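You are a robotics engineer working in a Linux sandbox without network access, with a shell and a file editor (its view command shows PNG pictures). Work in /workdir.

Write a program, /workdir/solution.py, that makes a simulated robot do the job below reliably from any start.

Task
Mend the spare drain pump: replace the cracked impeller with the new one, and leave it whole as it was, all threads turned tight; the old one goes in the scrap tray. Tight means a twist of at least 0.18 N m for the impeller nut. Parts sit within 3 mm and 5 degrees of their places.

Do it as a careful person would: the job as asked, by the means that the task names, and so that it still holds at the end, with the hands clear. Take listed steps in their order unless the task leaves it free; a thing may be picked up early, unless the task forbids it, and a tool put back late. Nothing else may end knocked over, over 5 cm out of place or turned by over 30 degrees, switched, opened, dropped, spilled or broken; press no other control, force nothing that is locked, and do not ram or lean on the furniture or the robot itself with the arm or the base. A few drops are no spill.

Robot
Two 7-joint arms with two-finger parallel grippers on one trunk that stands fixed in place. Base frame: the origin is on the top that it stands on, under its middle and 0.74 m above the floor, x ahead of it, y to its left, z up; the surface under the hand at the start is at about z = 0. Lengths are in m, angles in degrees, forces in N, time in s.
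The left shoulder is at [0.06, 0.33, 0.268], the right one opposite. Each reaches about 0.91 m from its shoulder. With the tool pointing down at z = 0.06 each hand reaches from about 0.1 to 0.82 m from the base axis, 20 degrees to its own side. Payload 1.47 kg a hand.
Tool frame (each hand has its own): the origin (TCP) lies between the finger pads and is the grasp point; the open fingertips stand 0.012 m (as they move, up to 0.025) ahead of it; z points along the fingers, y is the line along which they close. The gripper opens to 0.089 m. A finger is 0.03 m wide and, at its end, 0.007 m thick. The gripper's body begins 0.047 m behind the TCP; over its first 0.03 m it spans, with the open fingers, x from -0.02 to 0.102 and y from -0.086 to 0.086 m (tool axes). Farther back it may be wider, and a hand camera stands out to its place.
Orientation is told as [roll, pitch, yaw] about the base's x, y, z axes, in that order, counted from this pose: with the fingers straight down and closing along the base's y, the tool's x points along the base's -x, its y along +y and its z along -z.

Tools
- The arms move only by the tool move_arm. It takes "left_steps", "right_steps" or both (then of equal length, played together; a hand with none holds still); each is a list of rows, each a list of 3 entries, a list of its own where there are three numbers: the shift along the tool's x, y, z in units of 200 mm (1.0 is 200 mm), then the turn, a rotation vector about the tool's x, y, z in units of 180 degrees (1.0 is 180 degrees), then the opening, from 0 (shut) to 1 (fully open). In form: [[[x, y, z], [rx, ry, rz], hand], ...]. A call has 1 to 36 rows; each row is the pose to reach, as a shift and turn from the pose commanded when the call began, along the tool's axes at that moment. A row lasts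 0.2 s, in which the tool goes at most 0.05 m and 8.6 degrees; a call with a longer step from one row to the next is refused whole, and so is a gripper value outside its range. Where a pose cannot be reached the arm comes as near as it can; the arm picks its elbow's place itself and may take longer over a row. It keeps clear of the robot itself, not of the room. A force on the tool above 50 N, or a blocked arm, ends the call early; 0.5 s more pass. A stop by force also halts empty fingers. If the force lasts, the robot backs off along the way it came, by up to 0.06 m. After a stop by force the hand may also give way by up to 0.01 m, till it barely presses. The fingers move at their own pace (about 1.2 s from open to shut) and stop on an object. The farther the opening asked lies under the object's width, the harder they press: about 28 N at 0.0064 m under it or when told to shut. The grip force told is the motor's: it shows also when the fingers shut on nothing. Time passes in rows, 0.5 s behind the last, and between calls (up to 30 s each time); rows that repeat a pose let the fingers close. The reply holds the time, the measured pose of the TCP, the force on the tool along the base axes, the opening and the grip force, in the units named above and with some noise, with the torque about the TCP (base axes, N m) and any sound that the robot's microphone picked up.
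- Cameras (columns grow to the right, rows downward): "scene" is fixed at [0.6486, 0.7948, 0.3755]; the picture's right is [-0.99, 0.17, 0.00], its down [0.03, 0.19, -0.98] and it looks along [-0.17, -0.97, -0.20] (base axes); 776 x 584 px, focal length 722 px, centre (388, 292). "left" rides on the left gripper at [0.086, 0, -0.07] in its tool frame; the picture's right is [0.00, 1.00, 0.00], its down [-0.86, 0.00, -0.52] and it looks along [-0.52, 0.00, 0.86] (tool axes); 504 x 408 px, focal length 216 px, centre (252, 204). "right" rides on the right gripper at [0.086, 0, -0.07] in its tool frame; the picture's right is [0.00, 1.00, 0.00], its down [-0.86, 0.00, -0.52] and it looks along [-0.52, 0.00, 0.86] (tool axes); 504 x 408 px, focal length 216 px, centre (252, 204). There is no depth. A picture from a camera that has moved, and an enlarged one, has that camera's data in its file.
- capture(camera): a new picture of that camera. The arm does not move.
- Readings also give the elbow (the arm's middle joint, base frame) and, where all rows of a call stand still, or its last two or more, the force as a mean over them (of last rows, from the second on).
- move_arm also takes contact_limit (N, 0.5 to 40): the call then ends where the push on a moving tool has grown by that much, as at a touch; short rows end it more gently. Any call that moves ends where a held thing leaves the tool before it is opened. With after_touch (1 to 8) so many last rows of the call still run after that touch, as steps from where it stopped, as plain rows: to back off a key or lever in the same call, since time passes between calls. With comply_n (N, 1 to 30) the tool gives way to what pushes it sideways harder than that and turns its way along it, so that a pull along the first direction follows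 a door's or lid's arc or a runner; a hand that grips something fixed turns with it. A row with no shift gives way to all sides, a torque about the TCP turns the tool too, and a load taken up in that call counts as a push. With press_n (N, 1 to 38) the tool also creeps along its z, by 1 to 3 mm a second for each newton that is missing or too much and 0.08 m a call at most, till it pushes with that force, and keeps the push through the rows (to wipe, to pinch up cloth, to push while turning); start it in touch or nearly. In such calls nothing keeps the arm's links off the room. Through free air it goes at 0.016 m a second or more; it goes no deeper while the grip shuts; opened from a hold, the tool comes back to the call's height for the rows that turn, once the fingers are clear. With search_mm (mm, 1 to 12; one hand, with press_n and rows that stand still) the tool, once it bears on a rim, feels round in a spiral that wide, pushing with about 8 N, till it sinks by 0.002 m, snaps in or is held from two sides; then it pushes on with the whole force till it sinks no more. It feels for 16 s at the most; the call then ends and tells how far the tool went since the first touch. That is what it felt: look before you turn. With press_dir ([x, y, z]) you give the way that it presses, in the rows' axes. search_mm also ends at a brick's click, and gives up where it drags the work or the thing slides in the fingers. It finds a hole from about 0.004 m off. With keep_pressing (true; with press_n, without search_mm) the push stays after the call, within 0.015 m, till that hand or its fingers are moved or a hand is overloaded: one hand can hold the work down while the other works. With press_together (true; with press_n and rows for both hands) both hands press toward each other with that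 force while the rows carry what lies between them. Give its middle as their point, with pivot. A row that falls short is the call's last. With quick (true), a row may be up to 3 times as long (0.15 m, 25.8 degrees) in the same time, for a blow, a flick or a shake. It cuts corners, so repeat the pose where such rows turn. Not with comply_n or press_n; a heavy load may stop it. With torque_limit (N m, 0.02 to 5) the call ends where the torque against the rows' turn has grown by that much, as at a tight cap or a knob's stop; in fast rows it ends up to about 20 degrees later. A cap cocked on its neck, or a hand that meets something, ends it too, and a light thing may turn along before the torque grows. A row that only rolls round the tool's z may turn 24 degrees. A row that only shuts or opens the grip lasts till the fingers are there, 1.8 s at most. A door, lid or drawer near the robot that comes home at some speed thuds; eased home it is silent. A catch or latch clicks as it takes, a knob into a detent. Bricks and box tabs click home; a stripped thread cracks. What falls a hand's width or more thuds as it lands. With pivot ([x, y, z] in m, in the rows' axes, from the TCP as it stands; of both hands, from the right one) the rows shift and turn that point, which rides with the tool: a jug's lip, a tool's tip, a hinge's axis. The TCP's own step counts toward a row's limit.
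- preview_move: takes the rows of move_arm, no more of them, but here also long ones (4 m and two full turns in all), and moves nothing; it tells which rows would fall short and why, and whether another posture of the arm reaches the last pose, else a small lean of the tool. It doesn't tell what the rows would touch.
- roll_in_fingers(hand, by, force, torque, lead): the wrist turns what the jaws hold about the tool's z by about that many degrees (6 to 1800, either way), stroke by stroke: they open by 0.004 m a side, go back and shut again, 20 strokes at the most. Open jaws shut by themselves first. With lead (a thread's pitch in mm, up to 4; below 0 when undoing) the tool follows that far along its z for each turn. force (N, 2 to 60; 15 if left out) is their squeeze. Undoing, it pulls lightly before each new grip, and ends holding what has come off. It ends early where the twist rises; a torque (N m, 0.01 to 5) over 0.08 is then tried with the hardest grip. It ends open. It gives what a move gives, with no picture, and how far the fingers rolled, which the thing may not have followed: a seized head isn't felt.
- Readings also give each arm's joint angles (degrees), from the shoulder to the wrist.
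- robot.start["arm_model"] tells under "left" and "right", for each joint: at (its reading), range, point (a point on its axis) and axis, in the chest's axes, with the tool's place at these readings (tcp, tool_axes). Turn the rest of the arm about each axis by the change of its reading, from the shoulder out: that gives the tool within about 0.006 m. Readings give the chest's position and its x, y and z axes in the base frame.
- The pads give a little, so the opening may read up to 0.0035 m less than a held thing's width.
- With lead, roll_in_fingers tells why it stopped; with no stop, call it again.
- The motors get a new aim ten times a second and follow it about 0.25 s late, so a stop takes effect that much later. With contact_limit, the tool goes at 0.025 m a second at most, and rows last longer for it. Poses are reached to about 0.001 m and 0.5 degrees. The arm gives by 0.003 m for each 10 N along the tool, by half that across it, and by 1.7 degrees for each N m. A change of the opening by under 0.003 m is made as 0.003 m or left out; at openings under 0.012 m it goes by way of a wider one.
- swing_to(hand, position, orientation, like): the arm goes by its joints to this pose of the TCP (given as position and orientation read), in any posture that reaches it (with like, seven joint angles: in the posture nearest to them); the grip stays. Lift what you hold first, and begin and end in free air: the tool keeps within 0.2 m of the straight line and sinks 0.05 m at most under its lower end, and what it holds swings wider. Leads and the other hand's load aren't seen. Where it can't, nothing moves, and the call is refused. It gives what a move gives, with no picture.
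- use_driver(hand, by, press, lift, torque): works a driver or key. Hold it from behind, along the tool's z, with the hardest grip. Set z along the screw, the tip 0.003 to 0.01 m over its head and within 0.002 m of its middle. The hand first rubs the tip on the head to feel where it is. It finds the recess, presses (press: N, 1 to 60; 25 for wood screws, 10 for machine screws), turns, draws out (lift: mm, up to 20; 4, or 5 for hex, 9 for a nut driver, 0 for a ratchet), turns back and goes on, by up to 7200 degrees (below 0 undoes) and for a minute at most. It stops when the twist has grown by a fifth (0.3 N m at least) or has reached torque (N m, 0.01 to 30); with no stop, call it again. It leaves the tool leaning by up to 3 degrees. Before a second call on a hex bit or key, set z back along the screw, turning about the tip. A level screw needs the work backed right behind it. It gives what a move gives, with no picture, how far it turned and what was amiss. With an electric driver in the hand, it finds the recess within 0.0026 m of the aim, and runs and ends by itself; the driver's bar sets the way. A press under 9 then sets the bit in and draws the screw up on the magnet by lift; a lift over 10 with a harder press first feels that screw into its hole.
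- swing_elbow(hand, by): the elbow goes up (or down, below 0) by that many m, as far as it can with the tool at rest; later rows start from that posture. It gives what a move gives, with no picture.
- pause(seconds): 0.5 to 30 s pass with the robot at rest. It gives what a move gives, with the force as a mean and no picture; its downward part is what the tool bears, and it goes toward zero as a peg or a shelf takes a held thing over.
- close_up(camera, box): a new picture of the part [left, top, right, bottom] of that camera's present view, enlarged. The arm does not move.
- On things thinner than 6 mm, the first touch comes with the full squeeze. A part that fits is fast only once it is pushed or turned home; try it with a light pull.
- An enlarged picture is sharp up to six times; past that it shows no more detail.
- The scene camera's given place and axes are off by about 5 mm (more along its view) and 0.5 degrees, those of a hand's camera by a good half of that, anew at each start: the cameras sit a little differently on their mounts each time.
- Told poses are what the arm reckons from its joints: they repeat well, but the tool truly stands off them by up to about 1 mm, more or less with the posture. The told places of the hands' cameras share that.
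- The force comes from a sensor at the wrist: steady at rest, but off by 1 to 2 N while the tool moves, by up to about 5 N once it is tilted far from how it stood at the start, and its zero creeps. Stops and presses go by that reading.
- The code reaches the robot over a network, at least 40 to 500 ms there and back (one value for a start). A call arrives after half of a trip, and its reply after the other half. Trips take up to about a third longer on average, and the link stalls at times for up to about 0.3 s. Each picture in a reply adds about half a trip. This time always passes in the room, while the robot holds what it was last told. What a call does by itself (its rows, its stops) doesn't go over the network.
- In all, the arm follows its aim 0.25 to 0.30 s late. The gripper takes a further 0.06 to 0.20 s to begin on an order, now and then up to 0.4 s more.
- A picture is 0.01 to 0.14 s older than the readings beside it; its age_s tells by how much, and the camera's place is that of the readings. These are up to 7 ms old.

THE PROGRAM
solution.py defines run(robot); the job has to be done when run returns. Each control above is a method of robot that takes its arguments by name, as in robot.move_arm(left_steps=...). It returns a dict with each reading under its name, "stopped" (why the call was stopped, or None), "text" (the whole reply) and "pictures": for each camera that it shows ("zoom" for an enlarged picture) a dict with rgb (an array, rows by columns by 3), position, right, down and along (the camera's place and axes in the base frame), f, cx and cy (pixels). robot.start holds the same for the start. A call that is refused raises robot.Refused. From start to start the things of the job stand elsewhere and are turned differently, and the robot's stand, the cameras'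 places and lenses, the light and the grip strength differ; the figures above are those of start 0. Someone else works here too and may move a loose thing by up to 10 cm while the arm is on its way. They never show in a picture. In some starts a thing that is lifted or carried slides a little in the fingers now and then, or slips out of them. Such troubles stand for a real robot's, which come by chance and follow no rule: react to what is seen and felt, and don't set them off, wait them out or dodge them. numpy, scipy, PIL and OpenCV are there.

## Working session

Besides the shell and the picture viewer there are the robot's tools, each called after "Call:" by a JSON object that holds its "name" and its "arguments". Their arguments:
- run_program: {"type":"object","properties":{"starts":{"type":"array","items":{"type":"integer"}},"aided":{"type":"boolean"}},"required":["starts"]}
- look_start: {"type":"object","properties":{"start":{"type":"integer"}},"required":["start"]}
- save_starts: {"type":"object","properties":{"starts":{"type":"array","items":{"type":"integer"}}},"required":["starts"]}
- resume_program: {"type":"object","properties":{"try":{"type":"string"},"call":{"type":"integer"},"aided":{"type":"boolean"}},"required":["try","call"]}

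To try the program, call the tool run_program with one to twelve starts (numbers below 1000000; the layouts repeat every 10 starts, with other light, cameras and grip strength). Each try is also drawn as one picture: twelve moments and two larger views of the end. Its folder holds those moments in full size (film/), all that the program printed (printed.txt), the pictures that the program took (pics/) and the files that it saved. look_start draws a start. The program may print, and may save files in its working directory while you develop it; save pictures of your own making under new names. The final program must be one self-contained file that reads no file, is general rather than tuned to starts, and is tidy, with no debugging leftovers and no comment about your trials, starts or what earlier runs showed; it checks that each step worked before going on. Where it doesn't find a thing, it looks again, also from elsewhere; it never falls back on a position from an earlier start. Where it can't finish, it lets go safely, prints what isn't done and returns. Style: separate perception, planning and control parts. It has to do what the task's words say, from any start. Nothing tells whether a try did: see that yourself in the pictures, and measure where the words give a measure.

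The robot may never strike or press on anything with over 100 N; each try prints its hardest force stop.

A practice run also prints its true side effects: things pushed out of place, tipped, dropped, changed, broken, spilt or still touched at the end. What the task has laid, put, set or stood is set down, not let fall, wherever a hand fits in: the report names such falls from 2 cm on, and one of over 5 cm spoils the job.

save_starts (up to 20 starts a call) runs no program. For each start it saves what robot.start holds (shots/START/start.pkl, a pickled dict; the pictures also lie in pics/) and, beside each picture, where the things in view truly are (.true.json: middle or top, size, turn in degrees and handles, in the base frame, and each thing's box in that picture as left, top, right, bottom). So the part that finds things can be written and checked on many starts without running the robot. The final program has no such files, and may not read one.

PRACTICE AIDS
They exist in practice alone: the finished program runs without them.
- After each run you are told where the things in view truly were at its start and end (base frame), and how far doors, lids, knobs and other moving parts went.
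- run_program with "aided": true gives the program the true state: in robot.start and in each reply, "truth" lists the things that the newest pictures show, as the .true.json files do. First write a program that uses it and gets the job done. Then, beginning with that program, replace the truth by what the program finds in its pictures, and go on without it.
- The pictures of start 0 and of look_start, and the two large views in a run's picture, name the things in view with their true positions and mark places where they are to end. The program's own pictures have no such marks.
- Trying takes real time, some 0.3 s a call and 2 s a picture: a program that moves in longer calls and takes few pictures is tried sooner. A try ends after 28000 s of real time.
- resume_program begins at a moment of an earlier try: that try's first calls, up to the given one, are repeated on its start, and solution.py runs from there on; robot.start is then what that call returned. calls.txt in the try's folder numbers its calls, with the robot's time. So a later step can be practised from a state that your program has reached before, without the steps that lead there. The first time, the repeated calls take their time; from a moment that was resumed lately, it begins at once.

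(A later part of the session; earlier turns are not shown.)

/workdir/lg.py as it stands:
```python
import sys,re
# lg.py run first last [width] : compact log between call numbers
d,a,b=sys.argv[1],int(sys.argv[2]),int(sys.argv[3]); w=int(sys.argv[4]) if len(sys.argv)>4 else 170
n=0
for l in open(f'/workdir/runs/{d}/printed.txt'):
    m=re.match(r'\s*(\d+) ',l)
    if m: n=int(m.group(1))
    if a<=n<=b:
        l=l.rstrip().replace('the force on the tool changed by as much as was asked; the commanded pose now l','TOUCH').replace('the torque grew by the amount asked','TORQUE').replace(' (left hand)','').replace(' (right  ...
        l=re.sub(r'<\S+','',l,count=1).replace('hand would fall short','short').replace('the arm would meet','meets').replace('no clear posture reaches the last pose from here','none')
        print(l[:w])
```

Call:
{"name": "run_program", "arguments": {"starts": [0,1,2,3,4,5,6,7,8,9], "aided": true}}

```text
start 0: the program ran to its end; ended at 70 s after 44 calls; force stops 0; side effects: pm strainer on the floor; picture: runs/019_start0/film.png
truly, at the start (base frame, m): new impeller middle [0.531, 0.046, 0.012], turned -113.0 degrees; inlet plate middle [0.424, -0.13, 0.155], turned 90.0 degrees; pump strainer middle [0.42, -0.13, 0.168], turned 90.0 degrees; scrap tray inside top [0.374, 0.104, 0.004], turned 99.0 degrees; drain pump leaflet middle [0.177, 0.009, 0.133], turned 90.0 degrees; scrap tray middle [0.374, 0.104, 0.014], turned 99.0 degrees
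truly, at the end (base frame, m): new impeller middle [0.531, 0.046, 0.012], turned -113.0 degrees; inlet plate middle [0.424, -0.13, 0.155], turned 90.0 degrees; impeller nut middle [0.42, -0.13, 0.157], turned 90.0 degrees; pump strainer middle [0.854, -0.271, -0.716], turned 70.0 degrees; scrap tray inside top [0.374, 0.104, 0.004], turned 99.0 degrees; small green t-shirt middle [0.374, 0.634, 0.002], its own corners (two of the hem, then the upper outer ends) [[0.624, 0.497, 0.002], [0.584, 0.828, 0.002], [0.229, 0.871, 0.003], [0.291, 0.37, 0.003]], the middle of its top edge [0.173, 0.609, 0.002], 100% lying open
all 43 t 66.7
 44 70.3 r withdraw<_attempt<_run_code 8 p 0.4153 -0.3038 0.4001 o -0.1 0.1 124.2 F -0.5 0.0 -0.2 Tz 0.0 w 0.0887 q 30 -24 -19 110 -8 92 68 ez 0.56 | 
Not done: take off the strainer; find the plate's tab; take off the inlet plate; take off the nut; put the cracked impeller in the scrap tray; fit the new impeller; tighten the nut; put back the inlet plate; put back the strainer.
                                                                                                                                                                                                                                                                                                                                                                                                                                                                                                                                                                                                                                                                                                                                                                                                                                                                                                                                                                                                                                                                                                                                                                                                                                                                                                                                                                                                                               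                                                                                                                                                                                                                                                                                                                                                                                                                                                                                                                                                                                                                                                                                                                                                     end

start 1: the program ran to its end; ended at 413 s after 202 calls; force stops 0; side effects: pm nut is still touched; picture: runs/019_start1/film.png
truly, at the start (base frame, m): new impeller middle [0.05, -0.121, 0.012], turned -70.0 degrees; pump strainer middle [0.13, 0.08, 0.168], turned -90.0 degrees; scrap tray inside top [0.23, -0.119, 0.004], turned -82.0 degrees; drain pump leaflet middle [0.452, -0.12, 0.133], turned -97.0 degrees
truly, at the end (base frame, m): new impeller middle [0.13, 0.08, 0.137], turned -90.0 degrees; inlet plate middle [0.505, 0.206, 0.013], turned 9.0 degrees; impeller nut middle [0.13, 0.08, 0.161], turned 84.0 degrees; pump strainer middle [0.293, 0.283, 0.024], turned -36.0 degrees; cracked impeller middle [0.231, -0.119, 0.016], turned -54.0 degrees; scrap tray inside top [0.23, -0.119, 0.004], turned -82.0 degrees; scrap tray middle [0.23, -0.119, 0.014], turned -82.0 degrees; drain pump leaflet middle [0.452, -0.12, 0.133], turned -97.0 degrees
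tting pose is in reach.
Trouble: no fitting pose is in reach.
Trouble: no fitting pose is in reach.
=== withdraw call 202 t 412.5
Trouble: no fitting pose is in reach.
Trouble: no fitting pose is in reach.
Trouble: no fitting pose is in reach.
Trouble: no fitting pose is in reach.
Trouble: no fitting pose is in reach.
Not done: tighten the nut; put back the inlet plate; put back the strainer.
                                                                                                                                                                                                                                                                                                                                                                                                                                                                                                                                                                                                                                                                                                                                                                                                                                                                                                                                                                                                                                                                                                                                                                                                                                                                                                                                                                                                                                                                                                                                                                                                                                                                                                                                                                                                                                                                                                                                                                                                                                                                                    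                                                                                                end

start 2: the program ran to its end; ended at 382 s after 204 calls; force stops 0; side effects: pm nut is still touched; picture: runs/019_start2/film.png
truly, at the start (base frame, m): new impeller middle [0.001, -0.127, 0.012], turned -135.0 degrees; pump strainer middle [0.13, 0.08, 0.168], turned -90.0 degrees; scrap tray inside top [0.176, -0.158, 0.004], turned -114.0 degrees; drain pump leaflet middle [0.452, -0.015, 0.133], turned -86.0 degrees
truly, at the end (base frame, m): new impeller middle [0.13, 0.08, 0.137], turned 90.0 degrees; inlet plate middle [0.509, 0.326, 0.013], turned 24.0 degrees; impeller nut middle [0.13, 0.08, 0.161], turned -122.0 degrees; pump strainer middle [0.326, 0.3, 0.024], turned -22.0 degrees; cracked impeller middle [0.176, -0.16, 0.016], turned -61.0 degrees; scrap tray inside top [0.176, -0.158, 0.004], turned -114.0 degrees; scrap tray middle [0.176, -0.158, 0.014], turned -114.0 degrees; drain pump leaflet middle [0.452, -0.015, 0.133], turned -86.0 degrees
tting pose is in reach.
Trouble: no fitting pose is in reach.
Trouble: no fitting pose is in reach.
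=== withdraw call 204 t 381.9
Trouble: no fitting pose is in reach.
Trouble: no fitting pose is in reach.
Trouble: no fitting pose is in reach.
Trouble: no fitting pose is in reach.
Trouble: no fitting pose is in reach.
Not done: tighten the nut; put back the inlet plate; put back the strainer.
                                                                                                                                                                                                                                                                                                                                                                                                                                                                                                                                                                                                                                                                                                                                                                                                                                                                                                                                                                                                                                                                                                                                                                                                                                                                                                                                                                                                                                                                                                                                                                                                                                                                                                                                                                                                                                                                                                                                                                                                                                                                                                                                                                                    end
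
start 3: the program ran to its end; ended at 382 s after 220 calls; force stops 0; side effects: pm impeller is still touched; pm nut is still touched; picture: runs/019_start3/film.png
truly, at the start (base frame, m): new impeller middle [0.046, -0.228, 0.012], turned 91.0 degrees; pump strainer middle [0.13, 0.08, 0.168], turned -90.0 degrees; scrap tray inside top [0.201, -0.1, 0.004], turned -89.0 degrees; drain pump leaflet middle [0.438, -0.05, 0.133], turned -101.0 degrees; scrap tray middle [0.201, -0.1, 0.014], turned -89.0 degrees
truly, at the end (base frame, m): new impeller middle [0.13, 0.08, 0.137], turned -94.0 degrees; inlet plate middle [0.294, 0.1, 0.013], turned -20.0 degrees; impeller nut middle [0.13, 0.08, 0.158], turned 87.0 degrees; pump strainer middle [0.326, 0.299, 0.024], turned -22.0 degrees; cracked impeller middle [0.201, -0.1, 0.016], turned -57.0 degrees; scrap tray inside top [0.201, -0.1, 0.004], turned -89.0 degrees; scrap tray middle [0.201, -0.1, 0.014], turned -89.0 degrees; drain pump leaflet middle [0.438, -0.05, 0.133], turned -101.0 degrees
tting pose is in reach.
Trouble: no fitting pose is in reach.
Trouble: no fitting pose is in reach.
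=== withdraw call 220 t 381.6
Trouble: no fitting pose is in reach.
Trouble: no fitting pose is in reach.
Trouble: no fitting pose is in reach.
Trouble: no fitting pose is in reach.
Trouble: no fitting pose is in reach.
Not done: tighten the nut; put back the inlet plate; put back the strainer.
                                                                                                                                                                                                                                                                                                                                                                                                                                                                                                                                                                                                                                                                                                                                                                                                                                                                                                                                                                                                                                                                                                                                                                                                                                                                                                                                                                                                                                                                                                                                                                                                                                                                                                                                                                                                                                                                                                                                                                                                                                                                                                                                                                                    end
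
start 4: the program ran to its end; ended at 395 s after 190 calls; force stops 0; side effects: pm nut is still touched; picture: runs/019_start4/film.png
truly, at the start (base frame, m): new impeller middle [0.003, -0.203, 0.012], turned 77.0 degrees; inlet plate middle [0.126, 0.03, 0.155], turned -90.0 degrees; pump strainer middle [0.13, 0.03, 0.168], turned -90.0 degrees; scrap tray inside top [0.205, -0.215, 0.004], turned -105.0 degrees; drain pump leaflet middle [0.433, -0.209, 0.133], turned -85.0 degrees; scrap tray middle [0.205, -0.215, 0.014], turned -105.0 degrees
truly, at the end (base frame, m): new impeller middle [0.13, 0.03, 0.137], turned -90.0 degrees; inlet plate middle [0.33, 0.284, 0.013], turned 77.0 degrees; impeller nut middle [0.13, 0.03, 0.159], turned -151.0 degrees; pump strainer middle [0.34, 0.119, 0.024], turned -50.0 degrees; cracked impeller middle [0.206, -0.215, 0.016], turned -83.0 degrees; scrap tray inside top [0.205, -0.215, 0.004], turned -105.0 degrees; scrap tray middle [0.205, -0.215, 0.014], turned -105.0 degrees; drain pump leaflet middle [0.433, -0.209, 0.133], turned -85.0 degrees
tting pose is in reach.
Trouble: no fitting pose is in reach.
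Trouble: no fitting pose is in reach.
=== withdraw call 190 t 394.9
Trouble: no fitting pose is in reach.
Trouble: no fitting pose is in reach.
Trouble: no fitting pose is in reach.
Trouble: no fitting pose is in reach.
Trouble: no fitting pose is in reach.
Not done: tighten the nut; put back the inlet plate; put back the strainer.
                                                                                                                                                                                                                                                                                                                                                                                                                                                                                                                                                                                                                                                                                                                                                                                                                                                                                                                                                                                                                                                                                                                                                                                                                                                                                                                                                                                                                                                                                                                                                                                                                                                                                                                                                                                                                                                                                                                                                                                                                                                                                                                                                  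                                  end

start 5: the program ran to its end; ended at 88 s after 71 calls; force stops 0; side effects: none; picture: runs/019_start5/film.png
truly, at the start (base frame, m): new impeller middle [0.0, -0.17, 0.012], turned 152.0 degrees; inlet plate middle [0.126, 0.08, 0.155], turned -90.0 degrees; pump strainer middle [0.13, 0.08, 0.168], turned -90.0 degrees; scrap tray inside top [0.191, -0.151, 0.004], turned -102.0 degrees; drain pump leaflet middle [0.424, -0.006, 0.133], turned -83.0 degrees
truly, at the end (base frame, m): new impeller middle [0.0, -0.17, 0.012], turned 152.0 degrees; inlet plate middle [0.126, 0.08, 0.155], turned -89.0 degrees; impeller nut middle [0.13, 0.08, 0.157], turned -90.0 degrees; pump strainer middle [0.326, 0.314, 0.024], turned -19.0 degrees; cracked impeller middle [0.13, 0.08, 0.137], turned -90.0 degrees; scrap tray inside top [0.191, -0.151, 0.004], turned -102.0 degrees; drain pump leaflet middle [0.424, -0.006, 0.133], turned -83.0 degrees
Trouble: no fitting pose is in reach.
=== withdraw call 70 t 85.7
 71 87.8 l withdraw<_attempt<_run_code 5 p 0.1297 0.08 0.3999 o 0.1 0.2 65.7 F 0.1 0.0 0.0 Tz 0.01 w 0.0887 q 56 -41 10 122 7 98 -50 ez 0.52 | 
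Not done: take off the inlet plate; take off the nut; put the cracked impeller in the scrap tray; fit the new impeller; tighten the nut; put back the inlet plate; put back the strainer.
                                                                                                                                                                                                                                                                                                                                                                                                                                                                                                                                                                                                                                                                                                                                                                                                                                                                                                                                                                                                                                                                                                                                                                                                                                                                                                                                                                                                                                                                                                                                                                                                                                                                                                                                                                                                                                                                                                                                                                                                                                                                                                                                                                                    end

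start 6: the program ran to its end; ended at 377 s after 206 calls; force stops 0; side effects: pm nut is still touched; picture: runs/019_start6/film.png
truly, at the start (base frame, m): new impeller middle [0.012, -0.179, 0.012], turned 174.0 degrees; inlet plate middle [0.126, 0.08, 0.155], turned -90.0 degrees; pump strainer middle [0.13, 0.08, 0.168], turned -90.0 degrees; scrap tray inside top [0.178, -0.15, 0.004], turned -123.0 degrees; drain pump leaflet middle [0.436, -0.176, 0.133], turned -99.0 degrees
truly, at the end (base frame, m): new impeller middle [0.13, 0.08, 0.137], turned 87.0 degrees; inlet plate middle [0.33, 0.33, 0.013], turned 79.0 degrees; impeller nut middle [0.13, 0.08, 0.159], turned -131.0 degrees; pump strainer middle [0.341, 0.165, 0.024], turned -46.0 degrees; cracked impeller middle [0.178, -0.151, 0.016], turned -61.0 degrees; scrap tray inside top [0.178, -0.15, 0.004], turned -123.0 degrees; scrap tray middle [0.178, -0.15, 0.014], turned -123.0 degrees; drain pump leaflet middle [0.436, -0.176, 0.133], turned -99.0 degrees
tting pose is in reach.
Trouble: no fitting pose is in reach.
Trouble: no fitting pose is in reach.
=== withdraw call 206 t 376.8
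Trouble: no fitting pose is in reach.
Trouble: no fitting pose is in reach.
Trouble: no fitting pose is in reach.
Trouble: no fitting pose is in reach.
Trouble: no fitting pose is in reach.
Not done: tighten the nut; put back the inlet plate; put back the strainer.
                                                                                                                                                                                                                                                                                                                                                                                                                                                                                                                                                                                                                                                                                                                                                                                                                                                                                                                                                                                                                                                                                                                                                                                                                                                                                                                                                                                                                                                                                                                                                                                                                                                                                                                                                                                                                                                                                                                                                                                                                                                                                                                                                                                    end

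start 7: the program ran to its end; ended at 453 s after 228 calls; force stops 0; side effects: none; picture: runs/019_start7/film.png
truly, at the start (base frame, m): new impeller middle [0.071, -0.195, 0.012], turned -12.0 degrees; inlet plate middle [0.126, 0.08, 0.155], turned -90.0 degrees; pump strainer middle [0.13, 0.08, 0.168], turned -90.0 degrees; scrap tray inside top [0.205, -0.183, 0.004], turned -87.0 degrees; drain pump leaflet middle [0.438, -0.146, 0.133], turned -80.0 degrees; scrap tray middle [0.205, -0.183, 0.014], turned -87.0 degrees
truly, at the end (base frame, m): new impeller middle [0.13, 0.08, 0.137], turned 86.0 degrees; inlet plate middle [0.126, 0.079, 0.155], turned -90.0 degrees; pump strainer middle [0.13, 0.08, 0.168], turned -90.0 degrees; cracked impeller middle [0.206, -0.184, 0.016], turned -59.0 degrees; scrap tray inside top [0.205, -0.183, 0.004], turned -87.0 degrees
trainer<_attempt 3 p 0.1289 0.0819 0.2469 o 0.4 -0.5 102.7 F -0.3 0.1 -0.5 Tz 0.0 w 0.0616 q 53 -46 17 150 13 76 -16 ez 0.51 | 
      truth strainer [0.13, 0.08, 0.168] -90.0 tilt 0 [0.144, 0.192]
=== withdraw call 227 t 450.7
228 453.3 l withdraw<_attempt<_run_code 5 p 0.1303 0.0786 0.395 o 0.4 -0.2 102.2 F -0.2 0.2 -0.3 Tz 0.0 w 0.0888 q 51 -41 13 123 9 98 -16 ez 0.52 | 
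The pump is mended.
                                                                                                                                                                                                                                                                                                                                                                                                                                                                                                                                                                                                                                                                                                                                                                                                                                                                                                                                                                                                                                                                                                                                                                                                                                                                                                                                                                                                                                                                                                                                                                                                                                                                                                                                                                                                                                                                                                                                                                                                                                                                                                                                                                                    end

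start 8: the program ran to its end; ended at 419 s after 201 calls; force stops 0; side effects: pm nut is still touched; picture: runs/019_start8/film.png
truly, at the start (base frame, m): new impeller middle [0.08, -0.2, 0.012], turned -50.0 degrees; pump strainer middle [0.13, 0.03, 0.168], turned -90.0 degrees; scrap tray inside top [0.257, -0.187, 0.004], turned -121.0 degrees; drain pump leaflet middle [0.476, -0.176, 0.133], turned -93.0 degrees; scrap tray middle [0.257, -0.187, 0.014], turned -121.0 degrees
truly, at the end (base frame, m): new impeller middle [0.13, 0.03, 0.137], turned 87.0 degrees; inlet plate middle [0.309, 0.011, 0.013], turned -25.0 degrees; impeller nut middle [0.13, 0.03, 0.157], turned -71.0 degrees; pump strainer middle [0.34, 0.165, 0.024], turned -43.0 degrees; cracked impeller middle [0.258, -0.186, 0.016], turned -81.0 degrees; scrap tray inside top [0.257, -0.187, 0.004], turned -121.0 degrees; scrap tray middle [0.257, -0.187, 0.014], turned -121.0 degrees; drain pump leaflet middle [0.476, -0.176, 0.133], turned -93.0 degrees
tting pose is in reach.
Trouble: no fitting pose is in reach.
Trouble: no fitting pose is in reach.
=== withdraw call 201 t 419.0
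Trouble: no fitting pose is in reach.
Trouble: no fitting pose is in reach.
Trouble: no fitting pose is in reach.
Trouble: no fitting pose is in reach.
Trouble: no fitting pose is in reach.
Not done: tighten the nut; put back the inlet plate; put back the strainer.
                                                                                                                                                                                                                                                                                                                                                                                                                                                                                                                                                                                                                                                                                                                                                                                                                                                                                                                                                                                                                                                                                                                                                                                                                                                                                                                                                                                                                                                                                                                                                                                                                                                                                                                                                                                                                                                                                                                                                                                                                                                                                                                                                                                    end

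start 9: the program ran to its end; ended at 445 s after 210 calls; force stops 0; side effects: pm nut is still touched; picture: runs/019_start9/film.png
truly, at the start (base frame, m): new impeller middle [0.002, -0.141, 0.012], turned 121.0 degrees; pump strainer middle [0.13, 0.08, 0.168], turned -90.0 degrees; scrap tray inside top [0.16, -0.189, 0.004], turned -97.0 degrees; drain pump leaflet middle [0.409, -0.08, 0.133], turned -98.0 degrees
truly, at the end (base frame, m): new impeller middle [0.13, 0.08, 0.137], turned -90.0 degrees; inlet plate middle [0.492, 0.235, 0.013], turned 13.0 degrees; impeller nut middle [0.13, 0.08, 0.159], turned 75.0 degrees; pump strainer middle [0.325, 0.255, 0.024], turned -31.0 degrees; cracked impeller middle [0.16, -0.19, 0.016], turned 26.0 degrees; scrap tray inside top [0.16, -0.189, 0.004], turned -97.0 degrees; scrap tray middle [0.16, -0.189, 0.014], turned -97.0 degrees; drain pump leaflet middle [0.409, -0.08, 0.133], turned -98.0 degrees
tting pose is in reach.
Trouble: no fitting pose is in reach.
Trouble: no fitting pose is in reach.
=== withdraw call 210 t 445.3
Trouble: no fitting pose is in reach.
Trouble: no fitting pose is in reach.
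Trouble: no fitting pose is in reach.
Trouble: no fitting pose is in reach.
Trouble: no fitting pose is in reach.
Not done: tighten the nut; put back the inlet plate; put back the strainer.
                                                                                                                                                                                                                                                                                                                                                                                                                                                                                                                                                                                                                                                                                                                                                                                                                                                                                                                                                                                                                                                                                                                                                                                                                                                                                                                                                                                                                                                                                                                                                                                                                                                                                                                                                                                                                                                                                                                                                                                                                                                                                                                                                                                    end
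```

```bash
cd /workdir; python3 lg.py 019_start0 31 44 200; python3 lg.py 019_start5 36 44 200;  python3 lg.py 019_start5 56 70 200 | head -20
```

```text
 32 47.5 r grip 3 p 0.4205 -0.1303 0.226 o -0.3 0.0 -150.9 F -0.4 0.3 -0.2 Tz 0.0 w 0.0619 q 56 -12 -26 129 -6 62 4 ez 0.56 |
 33 49.6 r grip 6 contact=5 p 0.4194 -0.1299 0.2025 o -0.3 0.0 -150.9 F -0.5 0.2 -0.1 Tz 0.0 w 0.0619 q 56 -10 -26 131 -5 58 4 ez 0.57 |
 34 51.5 r grip 1 p 0.4199 -0.1302 0.2027 o 0.0 -0.1 -151.0 F 1.3 -0.8 -0.1 Tz -0.03 w 0.0388 q 56 -10 -26 131 -5 58 4 ez 0.57 |
 35 53.4 r lift 5 p 0.4202 -0.1293 0.218 o 0.3 0.1 -150.8 F -0.4 -0.1 -1.3 Tz 0.01 w 0.0388 q 56 -11 -25 130 -6 61 5 ez 0.57 |  heard: pop
 36 54.5 r lift 1 p 0.4194 -0.1303 0.242 o 0.0 0.0 -150.9 F -0.4 -0.3 -1.2 Tz 0.0 w 0.0388 q 56 -13 -25 127 -6 65 5 ez 0.56 |
      truth strainer [0.42, -0.13, 0.207] 90.0 tilt 0 [0.183, 0.232]
      hold [0.0007 0.     0.059 ] 150.9 change [0.0007 0.     0.0009] -0.0
 39 59.9 r travel 11 p 0.4154 -0.3037 0.2421 o -0.1 0.0 -176.3 F -0.5 0.2 -0.2 Tz 0.0 w 0.0 q 42 -27 -33 136 -15 68 14 ez 0.55 | stop 8: the held thing left the tool; the commanded pose is now the mea
 40 62.5 r check_grip 2 p 0.415 -0.3038 0.2826 o 0.1 -0.1 -176.7 F -0.3 0.1 -0.3 Tz 0.0 w 0.0887 q 41 -28 -30 131 -14 75 14 ez 0.55 |  heard: thud, thud
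Trouble: the strainer slipped from the fingers.
 42 66.7 r travel 14 p 0.4159 -0.3041 0.1182 o 0.1 0.1 124.2 F -0.3 -0.2 0.0 Tz 0.0 w 0.0887 q 28 -13 -24 149 -8 43 66 ez 0.56 |
      truth strainer [0.854, -0.271, -0.716] 70.0 tilt 180 [-0.74, -0.692]
Trouble: no fitting pose is in reach.
Trouble: no fitting pose is in reach.
Trouble: no fitting pose is in reach.
Trouble: no fitting pose is in reach.
=== withdraw call 43 t 66.7
 44 70.3 r withdraw 8 p 0.4153 -0.3038 0.4001 o -0.1 0.1 124.2 F -0.5 0.0 -0.2 Tz 0.0 w 0.0887 q 30 -24 -19 110 -8 92 68 ez 0.56 |
Not done: take off the strainer; find the plate's tab; take off the inlet plate; take off the nut; put the cracked impeller in the scrap tray; fit the new impeller; tighten the nut; put back the inlet
                                                                                                                                                                                                        
 36 43.2 l grip 1 p 0.13 0.0796 0.202 o 0.2 0.1 105.7 F 0.1 -0.1 0.2 Tz 0.03 w 0.0391 q 55 -45 17 157 13 67 -12 ez 0.51 |
 37 44.8 l lift 5 p 0.1306 0.0803 0.2178 o 0.2 0.1 105.7 F -0.1 -0.2 -1.1 Tz 0.01 w 0.0391 q 55 -45 16 154 12 70 -12 ez 0.51 |  heard: pop
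 38 45.8 l lift 1 p 0.1298 0.0802 0.2427 o -0.1 -0.1 105.7 F 0.0 -0.1 -1.2 Tz 0.0 w 0.0391 q 55 -46 16 151 12 75 -12 ez 0.51 |
      truth strainer [0.13, 0.08, 0.209] -90.0 tilt 1 [0.184, 0.234]
      hold [ 0.0003 -0.      0.0577] -285.7 change [ 0.0003 -0.     -0.0004] -0.1
 41 51.2 l travel 15 p 0.3242 0.3155 0.1185 o -0.2 0.3 176.8 F 0.1 -0.1 -0.8 Tz 0.01 w 0.0391 q 13 -34 -11 166 -8 47 6 ez 0.54 |
      truth strainer [0.324, 0.316, 0.084] -19.0 tilt 0 [0.06, 0.109]
      hold [-0.0005 -0.0003  0.0585] -285.8 change [-0.0009 -0.0002  0.0008] -0.1
 43 52.3 l set_down 1 p 0.3247 0.3143 0.0762 o 0.1 0.1 176.7 F 0.0 0.0 -1.0 Tz 0.0 w 0.0391 q 13 -25 -12 169 -8 36 6 ez 0.56 |
 44 54.2 l lower 7 contact=4 p 0.3263 0.3145 0.0581 o 0.1 0.1 176.6 F 0.1 -0.3 -0.2 Tz -0.02 w 0.0391 q 13 -20 -12 169 -8 30 5 ez 0.56 | stop 7: TOUCHi
 58 69.6 l travel 7 p 0.1303 0.0798 0.244 o -0.1 0.0 -29.4 F -0.1 0.0 0.3 Tz 0.0 w 0.0887 q 116 -53 -32 150 -25 80 -109 ez 0.48 |
 59 71.1 l raise_elbow 0 p 0.1301 0.0798 0.2441 o -0.1 -0.1 -29.3 F 0.1 -0.3 0.1 Tz 0.0 w 0.0887 q 77 -44 -2 151 -1 73 -134 ez 0.51 |  left hand out of reach, approached as far as the arm can: row 1
      truth inlet plate [0.126, 0.08, 0.155] -90.0 tilt 0 [0.142, 0.167]
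=== plate_off call 60 t 71.1
 62 74.0 l travel 10 p 0.13 0.08 0.2336 o 0.2 -0.2 65.9 F 0.0 -0.2 0.4 Tz 0.01 w 0.0887 q 52 -46 18 152 14 74 -54 ez 0.51 |
 63 75.0 l raise_elbow 0 p 0.1298 0.0804 0.2337 o 0.1 -0.1 65.8 F 0.1 0.0 0.3 Tz 0.01 w 0.0887 q 58 -45 14 152 10 73 -50 ez 0.51 |  left hand out of reach, approached as far as the arm can: row 1
      truth inlet plate [0.126, 0.08, 0.155] -90.0 tilt 0 [0.142, 0.167]
 65 76.8 l grip 3 p 0.1302 0.0803 0.1984 o 0.1 -0.2 65.8 F 0.1 -0.3 0.0 Tz 0.0 w 0.066 q 58 -44 15 157 11 66 -50 ez 0.51 |
 66 78.6 l grip 6 contact=5 p 0.1304 0.0799 0.1744 o -0.3 0.0 65.8 F 0.0 -0.2 0.3 Tz 0.01 w 0.066 q 58 -42 16 160 12 61 -50 ez 0.52 |
 67 80.6 l grip 1 p 0.1304 0.0799 0.1744 o -0.3 0.0 65.8 F 0.0 0.2 0.7 Tz -0.01 w 0.0437 q 58 -42 16 160 12 61 -50 ez 0.52 |
 68 82.3 l lift 5 p 0.1301 0.08 0.1898 o 0.1 -0.1 65.3 F 0.2 -0.2 -0.8 Tz 0.01 w 0.0437 q 58 -43 15 158 11 65 -50 ez 0.52 |
 69 83.5 l lift 1 p 0.1297 0.08 0.2146 o -0.2 0.1 65.8 F 0.2 0.0 0.1 Tz 0.01 w 0.0279 q 58 -45 14 155 11 69 -50 ez 0.51 | stop 1: the held thing left the tool; the commanded pose is now the measured o
 70 85.7 l check_grip 2 p 0.1304 0.0805 0.2545 o -0.2 0.2 65.8 F 0.1 -0.2 0.2 Tz 0.01 w 0.0887 q 57 -46 13 149 10 76 -50 ez 0.51 |
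Trouble: the inlet plate slipped from the fingers.
Trouble: no fitting pose is in reach.
Trouble: no fitting pose is in reach.
Trouble: no fitting pose is in reach.
Trouble: no fitting pose is in reach.
=== withdraw call 70 t 85.7
```

View /workdir/runs/019_start0/film.png

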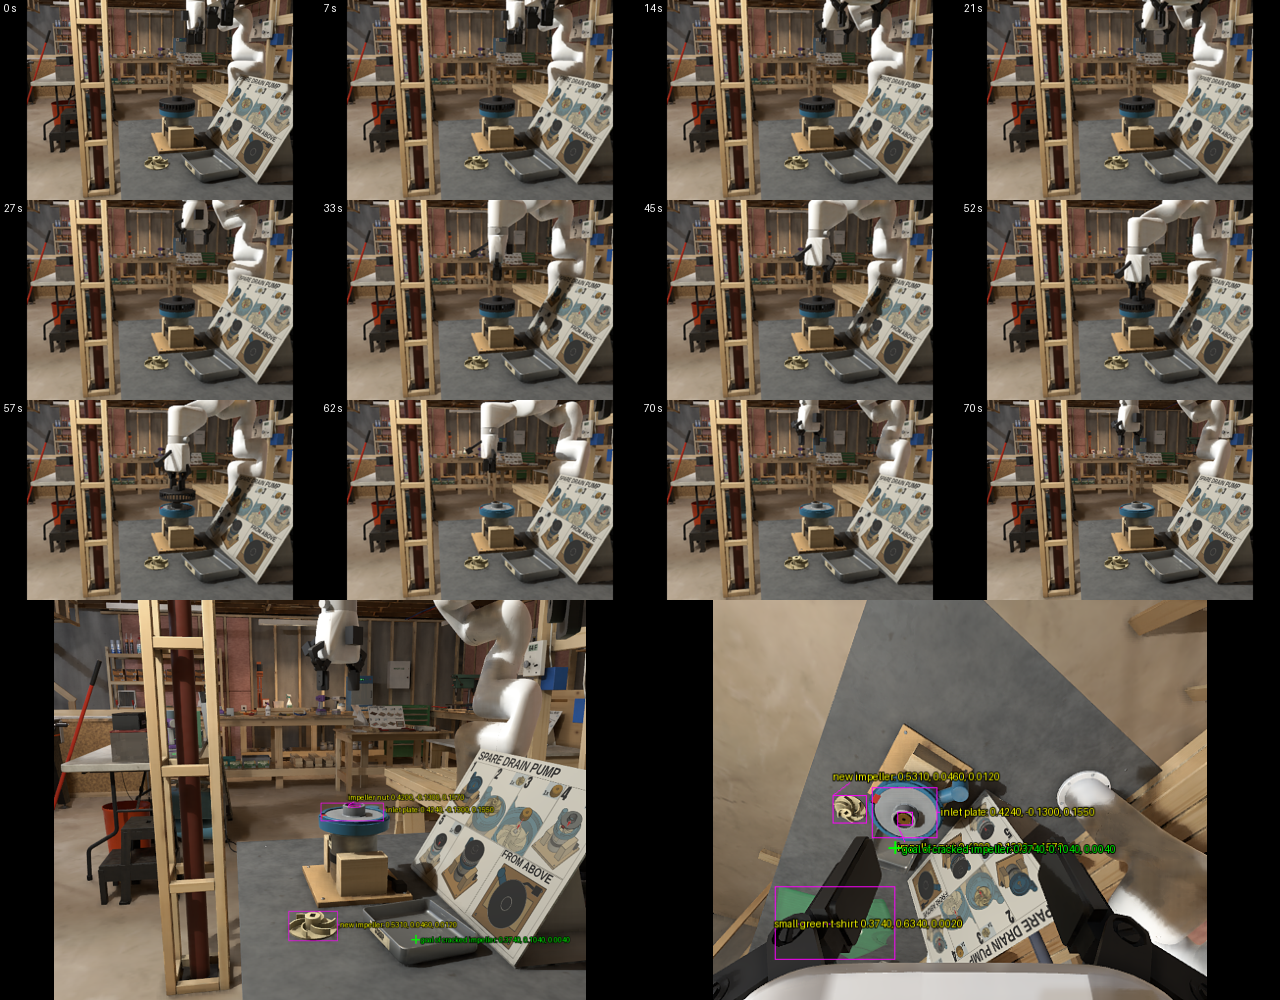

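```bash
cd /workdir; for s in 1 2 3 4 6 7 8 9; do echo start $s $(grep -c "left the tool" runs/019_start$s/printed.txt) $(grep -E "^      hold" runs/019_start$s/printed.txt | python3 -c "
import sys,re
for l in sys.stdin:
    v=[float(x) for x in re.findall(r'-?\d+\.?\d*(?:e-?\d+)?',l.split('change')[1])]
    if max(map(abs,v[:3]))>0.002 or abs(v[3])>2: print(v,end=' ')
"); grep Trouble runs/019_start$s/printed.txt | uniq -c | head -3; done; n=$(grep "=== fit_impeller" runs/019_start7/printed.txt | awk '{print $4}'); python3 lg.py 019_start7 $((n+8)) 228 165 | grep -vE "raise_elbow|      (hold|truth)| (grip|lift|regrip) "
```

```text
start 1 0
      1 Trouble: the nut does not get tight.
      9 Trouble: no fitting pose is in reach.
start 2 0 [-0.0006, 0.0005, 0.0, 2.8]
      1 Trouble: the nut does not get tight.
      9 Trouble: no fitting pose is in reach.
start 3 0
      1 Trouble: the nut does not get tight.
      9 Trouble: no fitting pose is in reach.
start 4 0 [0.0005, -0.0002, 0.0, 4.2]
      1 Trouble: the nut does not get tight.
      9 Trouble: no fitting pose is in reach.
start 6 1 [-0.0018, 0.0001, -0.0007, -5.3] [0.0012, -0.0023, 0.0405, -2.9]
      1 Trouble: the new impeller slipped from the fingers.
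      1 Trouble: the nut does not get tight.
      9 Trouble: no fitting pose is in reach.
start 7 0 [-0.0005, 0.0006, 0.0029, 2.8] [-0.0001, 0.0, 0.0029, 0.9] [-0.0005, 0.0009, 0.003, -0.2] [0.0003, 0.0008, 0.0005, -3.0] [0.0004, -0.0006, 0.0035, -0.1]
start 8 0
      1 Trouble: the nut does not get tight.
      9 Trouble: no fitting pose is in reach.
start 9 0
      1 Trouble: the nut does not get tight.
      9 Trouble: no fitting pose is in reach.
141 256.2 l travel 22 p 0.131 0.0798 0.2316 o -0.1 0.2 33.2 F -0.2 0.3 -0.2 Tz 0.0 w 0.026 q 51 -47 19 152 14 73 -87 ez 0.51 |
144 258.5 l bring 1 p 0.1302 0.0802 0.2075 o -0.2 0.1 33.8 F -0.1 0.0 -0.7 Tz 0.0 w 0.026 q 57 -45 15 156 12 68 -83 ez 0.51 |
145 265.5 l lower 31 contact=4 p 0.1304 0.0797 0.1658 o -0.2 0.1 34.3 F 0.1 0.6 0.6 Tz 0.0 w 0.026 q 58 -42 17 162 13 60 -82 ez 0.52 | stop 31: TOUCH
146 267.4 l release 3 p 0.1292 0.0798 0.226 o -0.1 0.1 33.8 F -0.1 -0.1 -0.3 Tz 0.0 w 0.0479 q 57 -45 14 153 11 71 -82 ez 0.51 |
=== fit_nut call 147 t 267.4
149 275.5 l travel 30 p 0.4899 0.1948 0.0883 o -0.3 -0.1 162.4 F -0.3 0.0 -0.2 Tz 0.01 w 0.0888 q 2 9 15 132 -4 40 3 ez 0.55 |
158 289.0 l travel 17 p 0.1296 0.0801 0.2203 o 0.1 0.1 105.7 F -0.1 0.4 -0.6 Tz 0.0 w 0.0252 q 42 -49 27 154 21 74 -20 ez 0.5 |
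161 291.5 l bring 1 p 0.1308 0.0798 0.1988 o 0.0 0.2 105.8 F 0.0 0.3 -0.6 Tz 0.0 w 0.0252 q 56 -44 16 157 12 66 -11 ez 0.51 |
162 294.2 l lower 11 contact=4 p 0.1303 0.0794 0.1869 o 0.1 0.2 105.8 F -0.4 0.2 0.2 Tz 0.01 w 0.0252 q 56 -44 17 159 13 64 -11 ez 0.51 | stop 10: TOUCH
163 296.7 l run_down_nut 7 press_n=4 torque_=0.1 p 0.1297 0.08 0.1865 o 0.2 0.0 -14.3 F -5.6 3.8 5.4 Tz 0.03 w 0.0252 q 83 -42 -8 159 -6 63 -115 ez 0.52 |
165 305.4 l run_down_nut 12 press_n=4 torque_=0.1 p 0.1297 0.0801 0.1824 o 0.0 -0.1 -14.7 F -0.6 1.7 3.4 Tz 0.03 w 0.0252 q 82 -42 -7 160 -5 62 -116 ez 0.52 |
167 313.8 l run_down_nut 12 press_n=4 torque_=0.1 p 0.1292 0.0802 0.1814 o 0.0 0.1 -14.7 F -5.4 1.7 3.6 Tz 0.03 w 0.0252 q 81 -42 -6 160 -5 62 -116 ez 0.52 |
169 323.8 l run_down_nut 12 press_n=4 torque_=0.1 p 0.1301 0.0798 0.1808 o -0.1 -0.2 -14.2 F -0.6 1.7 2.8 Tz 0.03 w 0.0252 q 80 -42 -6 160 -4 62 -116 ez 0.52 |
171 332.1 l run_down_nut 12 press_n=4 torque_=0.1 p 0.1296 0.0802 0.1796 o 0.0 0.0 -14.4 F -0.4 1.5 2.7 Tz 0.03 w 0.0252 q 80 -42 -6 160 -4 62 -116 ez 0.52 |
173 340.4 l run_down_nut 12 press_n=4 torque_=0.1 p 0.1299 0.0801 0.1785 o 0.0 0.0 -14.2 F -3.7 1.9 3.7 Tz 0.03 w 0.0252 q 80 -42 -5 160 -4 61 -116 ez 0.52 |
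175 349.1 l run_down_nut 12 press_n=4 torque_=0.1 p 0.1298 0.08 0.1767 o 0.1 -0.1 -14.7 F 0.2 2.4 2.9 Tz 0.04 w 0.0252 q 80 -41 -5 160 -4 61 -117 ez 0.52 |
177 357.4 l run_down_nut 12 press_n=4 torque_=0.1 p 0.1298 0.0801 0.1754 o 0.1 0.1 -14.2 F -0.1 2.5 4.8 Tz 0.03 w 0.0252 q 80 -41 -5 160 -4 61 -117 ez 0.52 |
179 366.6 l run_down_nut 12 press_n=4 torque_=0.1 p 0.1299 0.0802 0.1743 o -0.2 0.1 -14.2 F -2.3 0.0 4.2 Tz 0.03 w 0.0252 q 80 -41 -5 161 -4 60 -117 ez 0.52 |
181 375.1 l run_down_nut 12 press_n=4 torque_=0.1 p 0.1301 0.0799 0.1735 o 0.0 0.0 -14.1 F 0.0 2.4 5.7 Tz 0.25 w 0.0252 q 80 -41 -5 161 -4 60 -116 ez 0.52 |
183 382.0 l run_down_nut 12 press_n=4 torque_=0.1 p 0.1306 0.0808 0.1737 o 0.3 0.0 -136.3 F -1.5 0.4 1.0 Tz -0.17 w 0.0252 q 28 -55 42 159 36 71 86 ez 0.47 | stop 3:
184 383.6 l tighten_nut 4 p 0.1303 0.0804 0.1737 o 0.2 0.0 -138.4 F 2.3 1.3 -0.1 Tz 0.36 w 0.0252 q 28 -55 42 159 35 71 85 ez 0.47 |
185 385.9 l release 3 p 0.1298 0.0797 0.2338 o 0.3 0.0 -139.1 F -0.3 0.1 -0.5 Tz 0.0 w 0.0479 q 27 -56 36 151 30 81 85 ez 0.47 |
=== fit_plate call 186 t 385.9
188 391.2 l travel 17 p 0.4137 0.3321 0.0934 o -0.3 -0.1 -179.6 F -0.3 0.3 -0.1 Tz 0.0 w 0.0888 q 13 -9 -13 151 -4 37 3 ez 0.56 |
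197 405.5 l travel 20 p 0.1301 0.0808 0.224 o 0.0 -0.1 66.0 F -0.2 0.1 -0.9 Tz 0.01 w 0.0437 q 63 -44 9 154 7 70 -46 ez 0.51 |
199 406.7 l bring 1 p 0.1315 0.0811 0.2 o -0.1 0.0 69.2 F 0.0 0.3 -0.7 Tz 0.0 w 0.0437 q 63 -44 10 157 8 66 -44 ez 0.52 |
200 411.4 l lower 20 contact=4 p 0.1307 0.0806 0.1742 o 0.0 0.1 69.1 F -0.3 0.7 0.0 Tz -0.02 w 0.0437 q 63 -42 11 161 8 61 -44 ez 0.52 | stop 20: TOUCH
201 413.1 l release 3 p 0.1306 0.0817 0.234 o 0.0 0.1 69.2 F 0.0 0.2 -0.2 Tz 0.0 w 0.0655 q 62 -45 10 153 7 72 -44 ez 0.51 |
=== fit_strainer call 202 t 413.1
204 418.4 l travel 18 p 0.3403 0.1798 0.1188 o 0.1 -0.3 151.7 F -0.2 0.2 -0.3 Tz 0.01 w 0.0888 q 26 -20 2 156 1 44 -1 ez 0.56 |
213 430.9 l travel 12 p 0.1298 0.0786 0.2589 o 0.1 -0.1 102.2 F -0.1 0.2 -1.4 Tz 0.0 w 0.0384 q 53 -46 16 148 12 77 -16 ez 0.51 |
215 432.1 l bring 1 p 0.1297 0.0794 0.2374 o -0.1 -0.1 102.1 F -0.1 0.2 -1.1 Tz 0.0 w 0.0384 q 53 -46 17 151 13 74 -16 ez 0.51 |
216 437.6 l lower 25 contact=4 p 0.1302 0.0791 0.2063 o 0.0 -0.1 102.2 F 0.0 0.6 0.1 Tz 0.0 w 0.0384 q 54 -45 18 156 14 68 -16 ez 0.51 | stop 24: TOUCH
217 439.7 l fit_strainer 7 press_n=10 p 0.1302 0.079 0.2062 o -0.1 -0.1 102.2 F 1.0 2.5 7.8 Tz 0.0 w 0.0384 q 54 -45 18 156 14 68 -16 ez 0.51 |
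219 442.1 l fit_strainer 7 press_n=20 p 0.1301 0.0789 0.2061 o -0.1 0.3 102.2 F 1.6 7.0 19.6 Tz 0.0 w 0.0384 q 54 -45 18 156 14 68 -16 ez 0.51 |
221 444.5 l fit_strainer 7 press_n=30 p 0.13 0.0794 0.205 o -0.1 0.3 102.1 F 0.3 12.4 28.4 Tz -0.01 w 0.0384 q 54 -45 18 156 14 68 -16 ez 0.51 |  heard: snap
223 446.9 l fit_strainer 7 press_n=38 p 0.1301 0.0786 0.2027 o -0.4 0.2 102.1 F 1.5 12.5 35.1 Tz -0.04 w 0.0384 q 54 -45 19 156 14 67 -16 ez 0.51 |
225 448.3 l fit_strainer 2 p 0.1302 0.0786 0.2026 o -0.1 0.3 102.1 F 1.5 7.6 30.0 Tz -0.23 w 0.0389 q 54 -45 18 157 14 67 -16 ez 0.51 |
226 450.7 l release 3 p 0.1289 0.0819 0.2469 o 0.4 -0.5 102.7 F -0.3 0.1 -0.5 Tz 0.0 w 0.0616 q 53 -46 17 150 13 76 -16 ez 0.51 |
=== withdraw call 227 t 450.7
228 453.3 l withdraw 5 p 0.1303 0.0786 0.395 o 0.4 -0.2 102.2 F -0.2 0.2 -0.3 Tz 0.0 w 0.0888 q 51 -41 13 123 9 98 -16 ez 0.52 |
The pump is mended.
                                                                                                                                                                     
```

```bash
cd /workdir; for s in 1 2 8; do n=$(grep "=== fit_nut" runs/019_start$s/printed.txt | awk '{print $4}'); python3 lg.py 019_start$s $((n+12)) 228 185 | grep -E " (lower|run_down_nut|regrip|ease_in|tighten_nut) " | awk '{ if ($4!="tighten_nut" || ++k<3) print }' | sed -E 's/ q [-0-9 ]+ ez [0-9.]+//; s/press_n=4 torque_=0.1 //' | tail -$([ $s = 1 ] && echo 14 || echo 6); done;  n=$(grep "=== fit_impeller" runs/019_start6/printed.txt | awk '{print $4}'); python3 lg.py 019_start6 $((n+5)) $((n+26)) 165 | grep -vE "raise_elbow"| sed -E 's/ q [-0-9 ]+ ez [0-9.]+//'
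```

```text
174 350.7 l lower 11 contact=4 p 0.1295 0.0805 0.1832 o -0.2 -0.1 105.7 F -0.1 0.0 -0.1 Tz 0.01 w 0.0253 | stop 10: TOUCH
175 352.1 l run_down_nut 7 p 0.1296 0.0806 0.1832 o -0.2 0.1 102.6 F -0.1 -0.5 -0.2 Tz 0.02 w 0.0253 | stop 3: TORQUE; the comman
176 355.9 l regrip 9 p 0.1297 0.079 0.1828 o -0.1 -0.1 -134.4 F 0.3 -0.7 -0.5 Tz 0.02 w 0.0255 |
177 359.5 l run_down_nut 12 p 0.1301 0.0796 0.1819 o -0.2 0.0 -14.5 F -1.0 -1.7 3.3 Tz 0.02 w 0.0253 |
178 365.1 l regrip 14 p 0.1303 0.0797 0.1811 o -0.1 0.0 -134.4 F 1.4 -1.9 -0.6 Tz 0.02 w 0.0253 |
179 368.8 l run_down_nut 12 p 0.1292 0.08 0.1799 o -0.3 0.0 -14.5 F -0.8 -1.2 3.1 Tz 0.02 w 0.0253 |
180 373.5 l regrip 14 p 0.1305 0.0802 0.1785 o -0.3 0.4 -134.2 F 1.5 -1.3 -0.3 Tz 0.02 w 0.0253 |
181 375.0 l run_down_nut 12 p 0.1306 0.0802 0.1784 o -0.1 0.4 -140.0 F 0.6 0.0 0.2 Tz 0.03 w 0.0253 | stop 3: TORQUE; the commande
182 376.8 l tighten_nut 4 p 0.1307 0.0802 0.1784 o 0.0 0.1 -142.8 F 3.1 -1.1 -0.6 Tz 0.03 w 0.0253 |
183 378.6 l tighten_nut 4 p 0.1307 0.0802 0.1784 o -0.1 0.2 -145.9 F 2.6 -0.9 -0.7 Tz 0.01 w 0.0253 |
181 339.0 l regrip 9 p 0.1297 0.0804 0.1838 o -0.2 -0.1 -134.5 F -1.4 2.3 1.0 Tz 0.0 w 0.0255 |
182 342.4 l run_down_nut 12 p 0.1298 0.0805 0.1827 o 0.2 0.1 -14.4 F -2.4 4.7 4.0 Tz 0.03 w 0.0253 |
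183 347.9 l regrip 14 p 0.1297 0.0805 0.1824 o 0.2 -0.4 -134.3 F -2.0 1.1 0.6 Tz 0.0 w 0.0253 |
184 350.0 l run_down_nut 12 p 0.1295 0.0807 0.182 o -0.1 -0.2 134.0 F -0.1 0.7 0.3 Tz 0.03 w 0.0253 | stop 7: TORQUE; the commande
185 351.6 l tighten_nut 4 p 0.1295 0.0807 0.182 o -0.2 -0.1 130.9 F -2.2 2.4 1.5 Tz 0.03 w 0.0253 |
186 353.2 l tighten_nut 4 p 0.1295 0.0807 0.1819 o -0.2 -0.1 128.0 F -2.3 2.1 1.4 Tz 0.02 w 0.0253 |
177 374.5 l regrip 14 p 0.13 0.0302 0.1769 o 0.0 0.0 -136.6 F -1.8 1.5 0.4 Tz 0.02 w 0.0252 |
178 377.9 l run_down_nut 12 p 0.1301 0.0302 0.1762 o 0.1 0.1 -16.7 F -1.6 4.4 4.1 Tz 0.03 w 0.0252 |
179 383.4 l regrip 14 p 0.13 0.0303 0.1763 o 0.2 0.1 -136.8 F 0.0 0.4 0.4 Tz 0.03 w 0.0252 |
180 385.0 l run_down_nut 12 p 0.13 0.0303 0.1762 o 0.1 0.2 -174.8 F 0.7 0.6 -0.1 Tz -0.02 w 0.0252 | stop 5: TORQUE; the commanded
181 386.6 l tighten_nut 4 p 0.13 0.0303 0.1762 o 0.1 0.3 -177.6 F -0.1 -1.7 0.2 Tz -0.01 w 0.0252 |
182 388.3 l tighten_nut 4 p 0.1302 0.0303 0.1761 o 0.1 -0.1 179.4 F 0.5 -0.8 0.1 Tz 0.03 w 0.0252 |
135 242.7 l grip 7 contact=5 p 0.0119 -0.1794 0.0407 o -0.1 0.2 164.5 F -0.5 0.0 0.3 Tz 0.0 w 0.0483 |
136 244.2 l grip 1 p 0.0118 -0.1795 0.041 o 0.0 0.2 164.5 F -0.5 -0.1 0.4 Tz 0.0 w 0.0261 |
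137 245.8 l lift 4 p 0.0119 -0.1787 0.0572 o 0.0 -0.5 164.5 F -0.3 0.1 0.1 Tz -0.01 w 0.0261 |
138 246.7 l lift 1 p 0.0119 -0.1789 0.0813 o -0.1 0.2 164.5 F -0.7 0.0 1.0 Tz -0.01 w 0.0216 |
      truth new impeller [0.014, -0.177, 0.012] 171.0 tilt 0 [0.0, 0.024]
      hold [ 0.0012 -0.0023  0.0813] -83.5 change [ 0.0012 -0.0023  0.0405] -2.9
141 247.8 l travel 17 p 0.0122 -0.179 0.0855 o 0.0 0.2 164.5 F -0.2 0.2 0.4 Tz -0.02 w 0.0 | stop 1: the held thing left the tool; t
142 250.2 l check_grip 2 p 0.0118 -0.1787 0.1252 o 0.0 0.2 164.5 F -0.2 -0.1 0.1 Tz 0.0 w 0.0888 |
Trouble: the new impeller slipped from the fingers.
144 252.2 l travel 5 p 0.0138 -0.1772 0.1008 o -0.3 -0.1 164.7 F -0.2 0.3 0.2 Tz 0.0 w 0.0888 |
      truth new impeller [0.014, -0.177, 0.012] 171.0 tilt 0 [0.0, 0.024]
146 254.6 l grip 3 p 0.0138 -0.1774 0.0644 o -0.1 -0.1 164.8 F -0.4 0.0 0.6 Tz 0.01 w 0.048 |
147 256.8 l grip 7 contact=5 p 0.014 -0.1764 0.0412 o -0.1 -0.1 164.8 F -0.3 0.0 0.6 Tz 0.0 w 0.048 |
148 258.5 l grip 1 p 0.0137 -0.1766 0.0413 o -0.1 -0.1 164.8 F -0.5 0.0 0.5 Tz 0.0 w 0.0255 |
149 260.0 l lift 4 p 0.0143 -0.177 0.0573 o 0.0 -0.1 164.8 F 0.0 -0.1 0.1 Tz -0.01 w 0.0255 |
150 260.9 l lift 1 p 0.0144 -0.1761 0.0804 o -0.1 -0.1 164.8 F -0.2 0.1 0.0 Tz -0.01 w 0.0255 |
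      truth new impeller [0.015, -0.177, 0.052] 170.0 tilt 0 [0.04, 0.064]
      hold [0.0009 0.0008 0.0404] -84.8 change [ 0.0009  0.0008 -0.0005] -1.0
153 265.4 l travel 16 p 0.1284 0.0799 0.2311 o -0.1 0.3 84.7 F 0.1 0.0 0.2 Tz 0.0 w 0.0255 |
      truth new impeller [0.129, 0.079, 0.202] 90.0 tilt 0 [0.19, 0.214]
      hold [ 0.0006 -0.0006  0.0411] -84.7 change [-0.0003 -0.0014  0.0007] 0.1
155 266.6 l bring 1 p 0.13 0.0798 0.2073 o -0.1 0.3 84.8 F -0.1 -0.2 0.1 Tz 0.0 w 0.0255 |
156 270.8 l lower 31 contact=4 p 0.1303 0.0792 0.1864 o -0.1 0.3 84.8 F -0.2 0.5 0.6 Tz 0.01 w 0.0243 | stop 17: TOUCH
```

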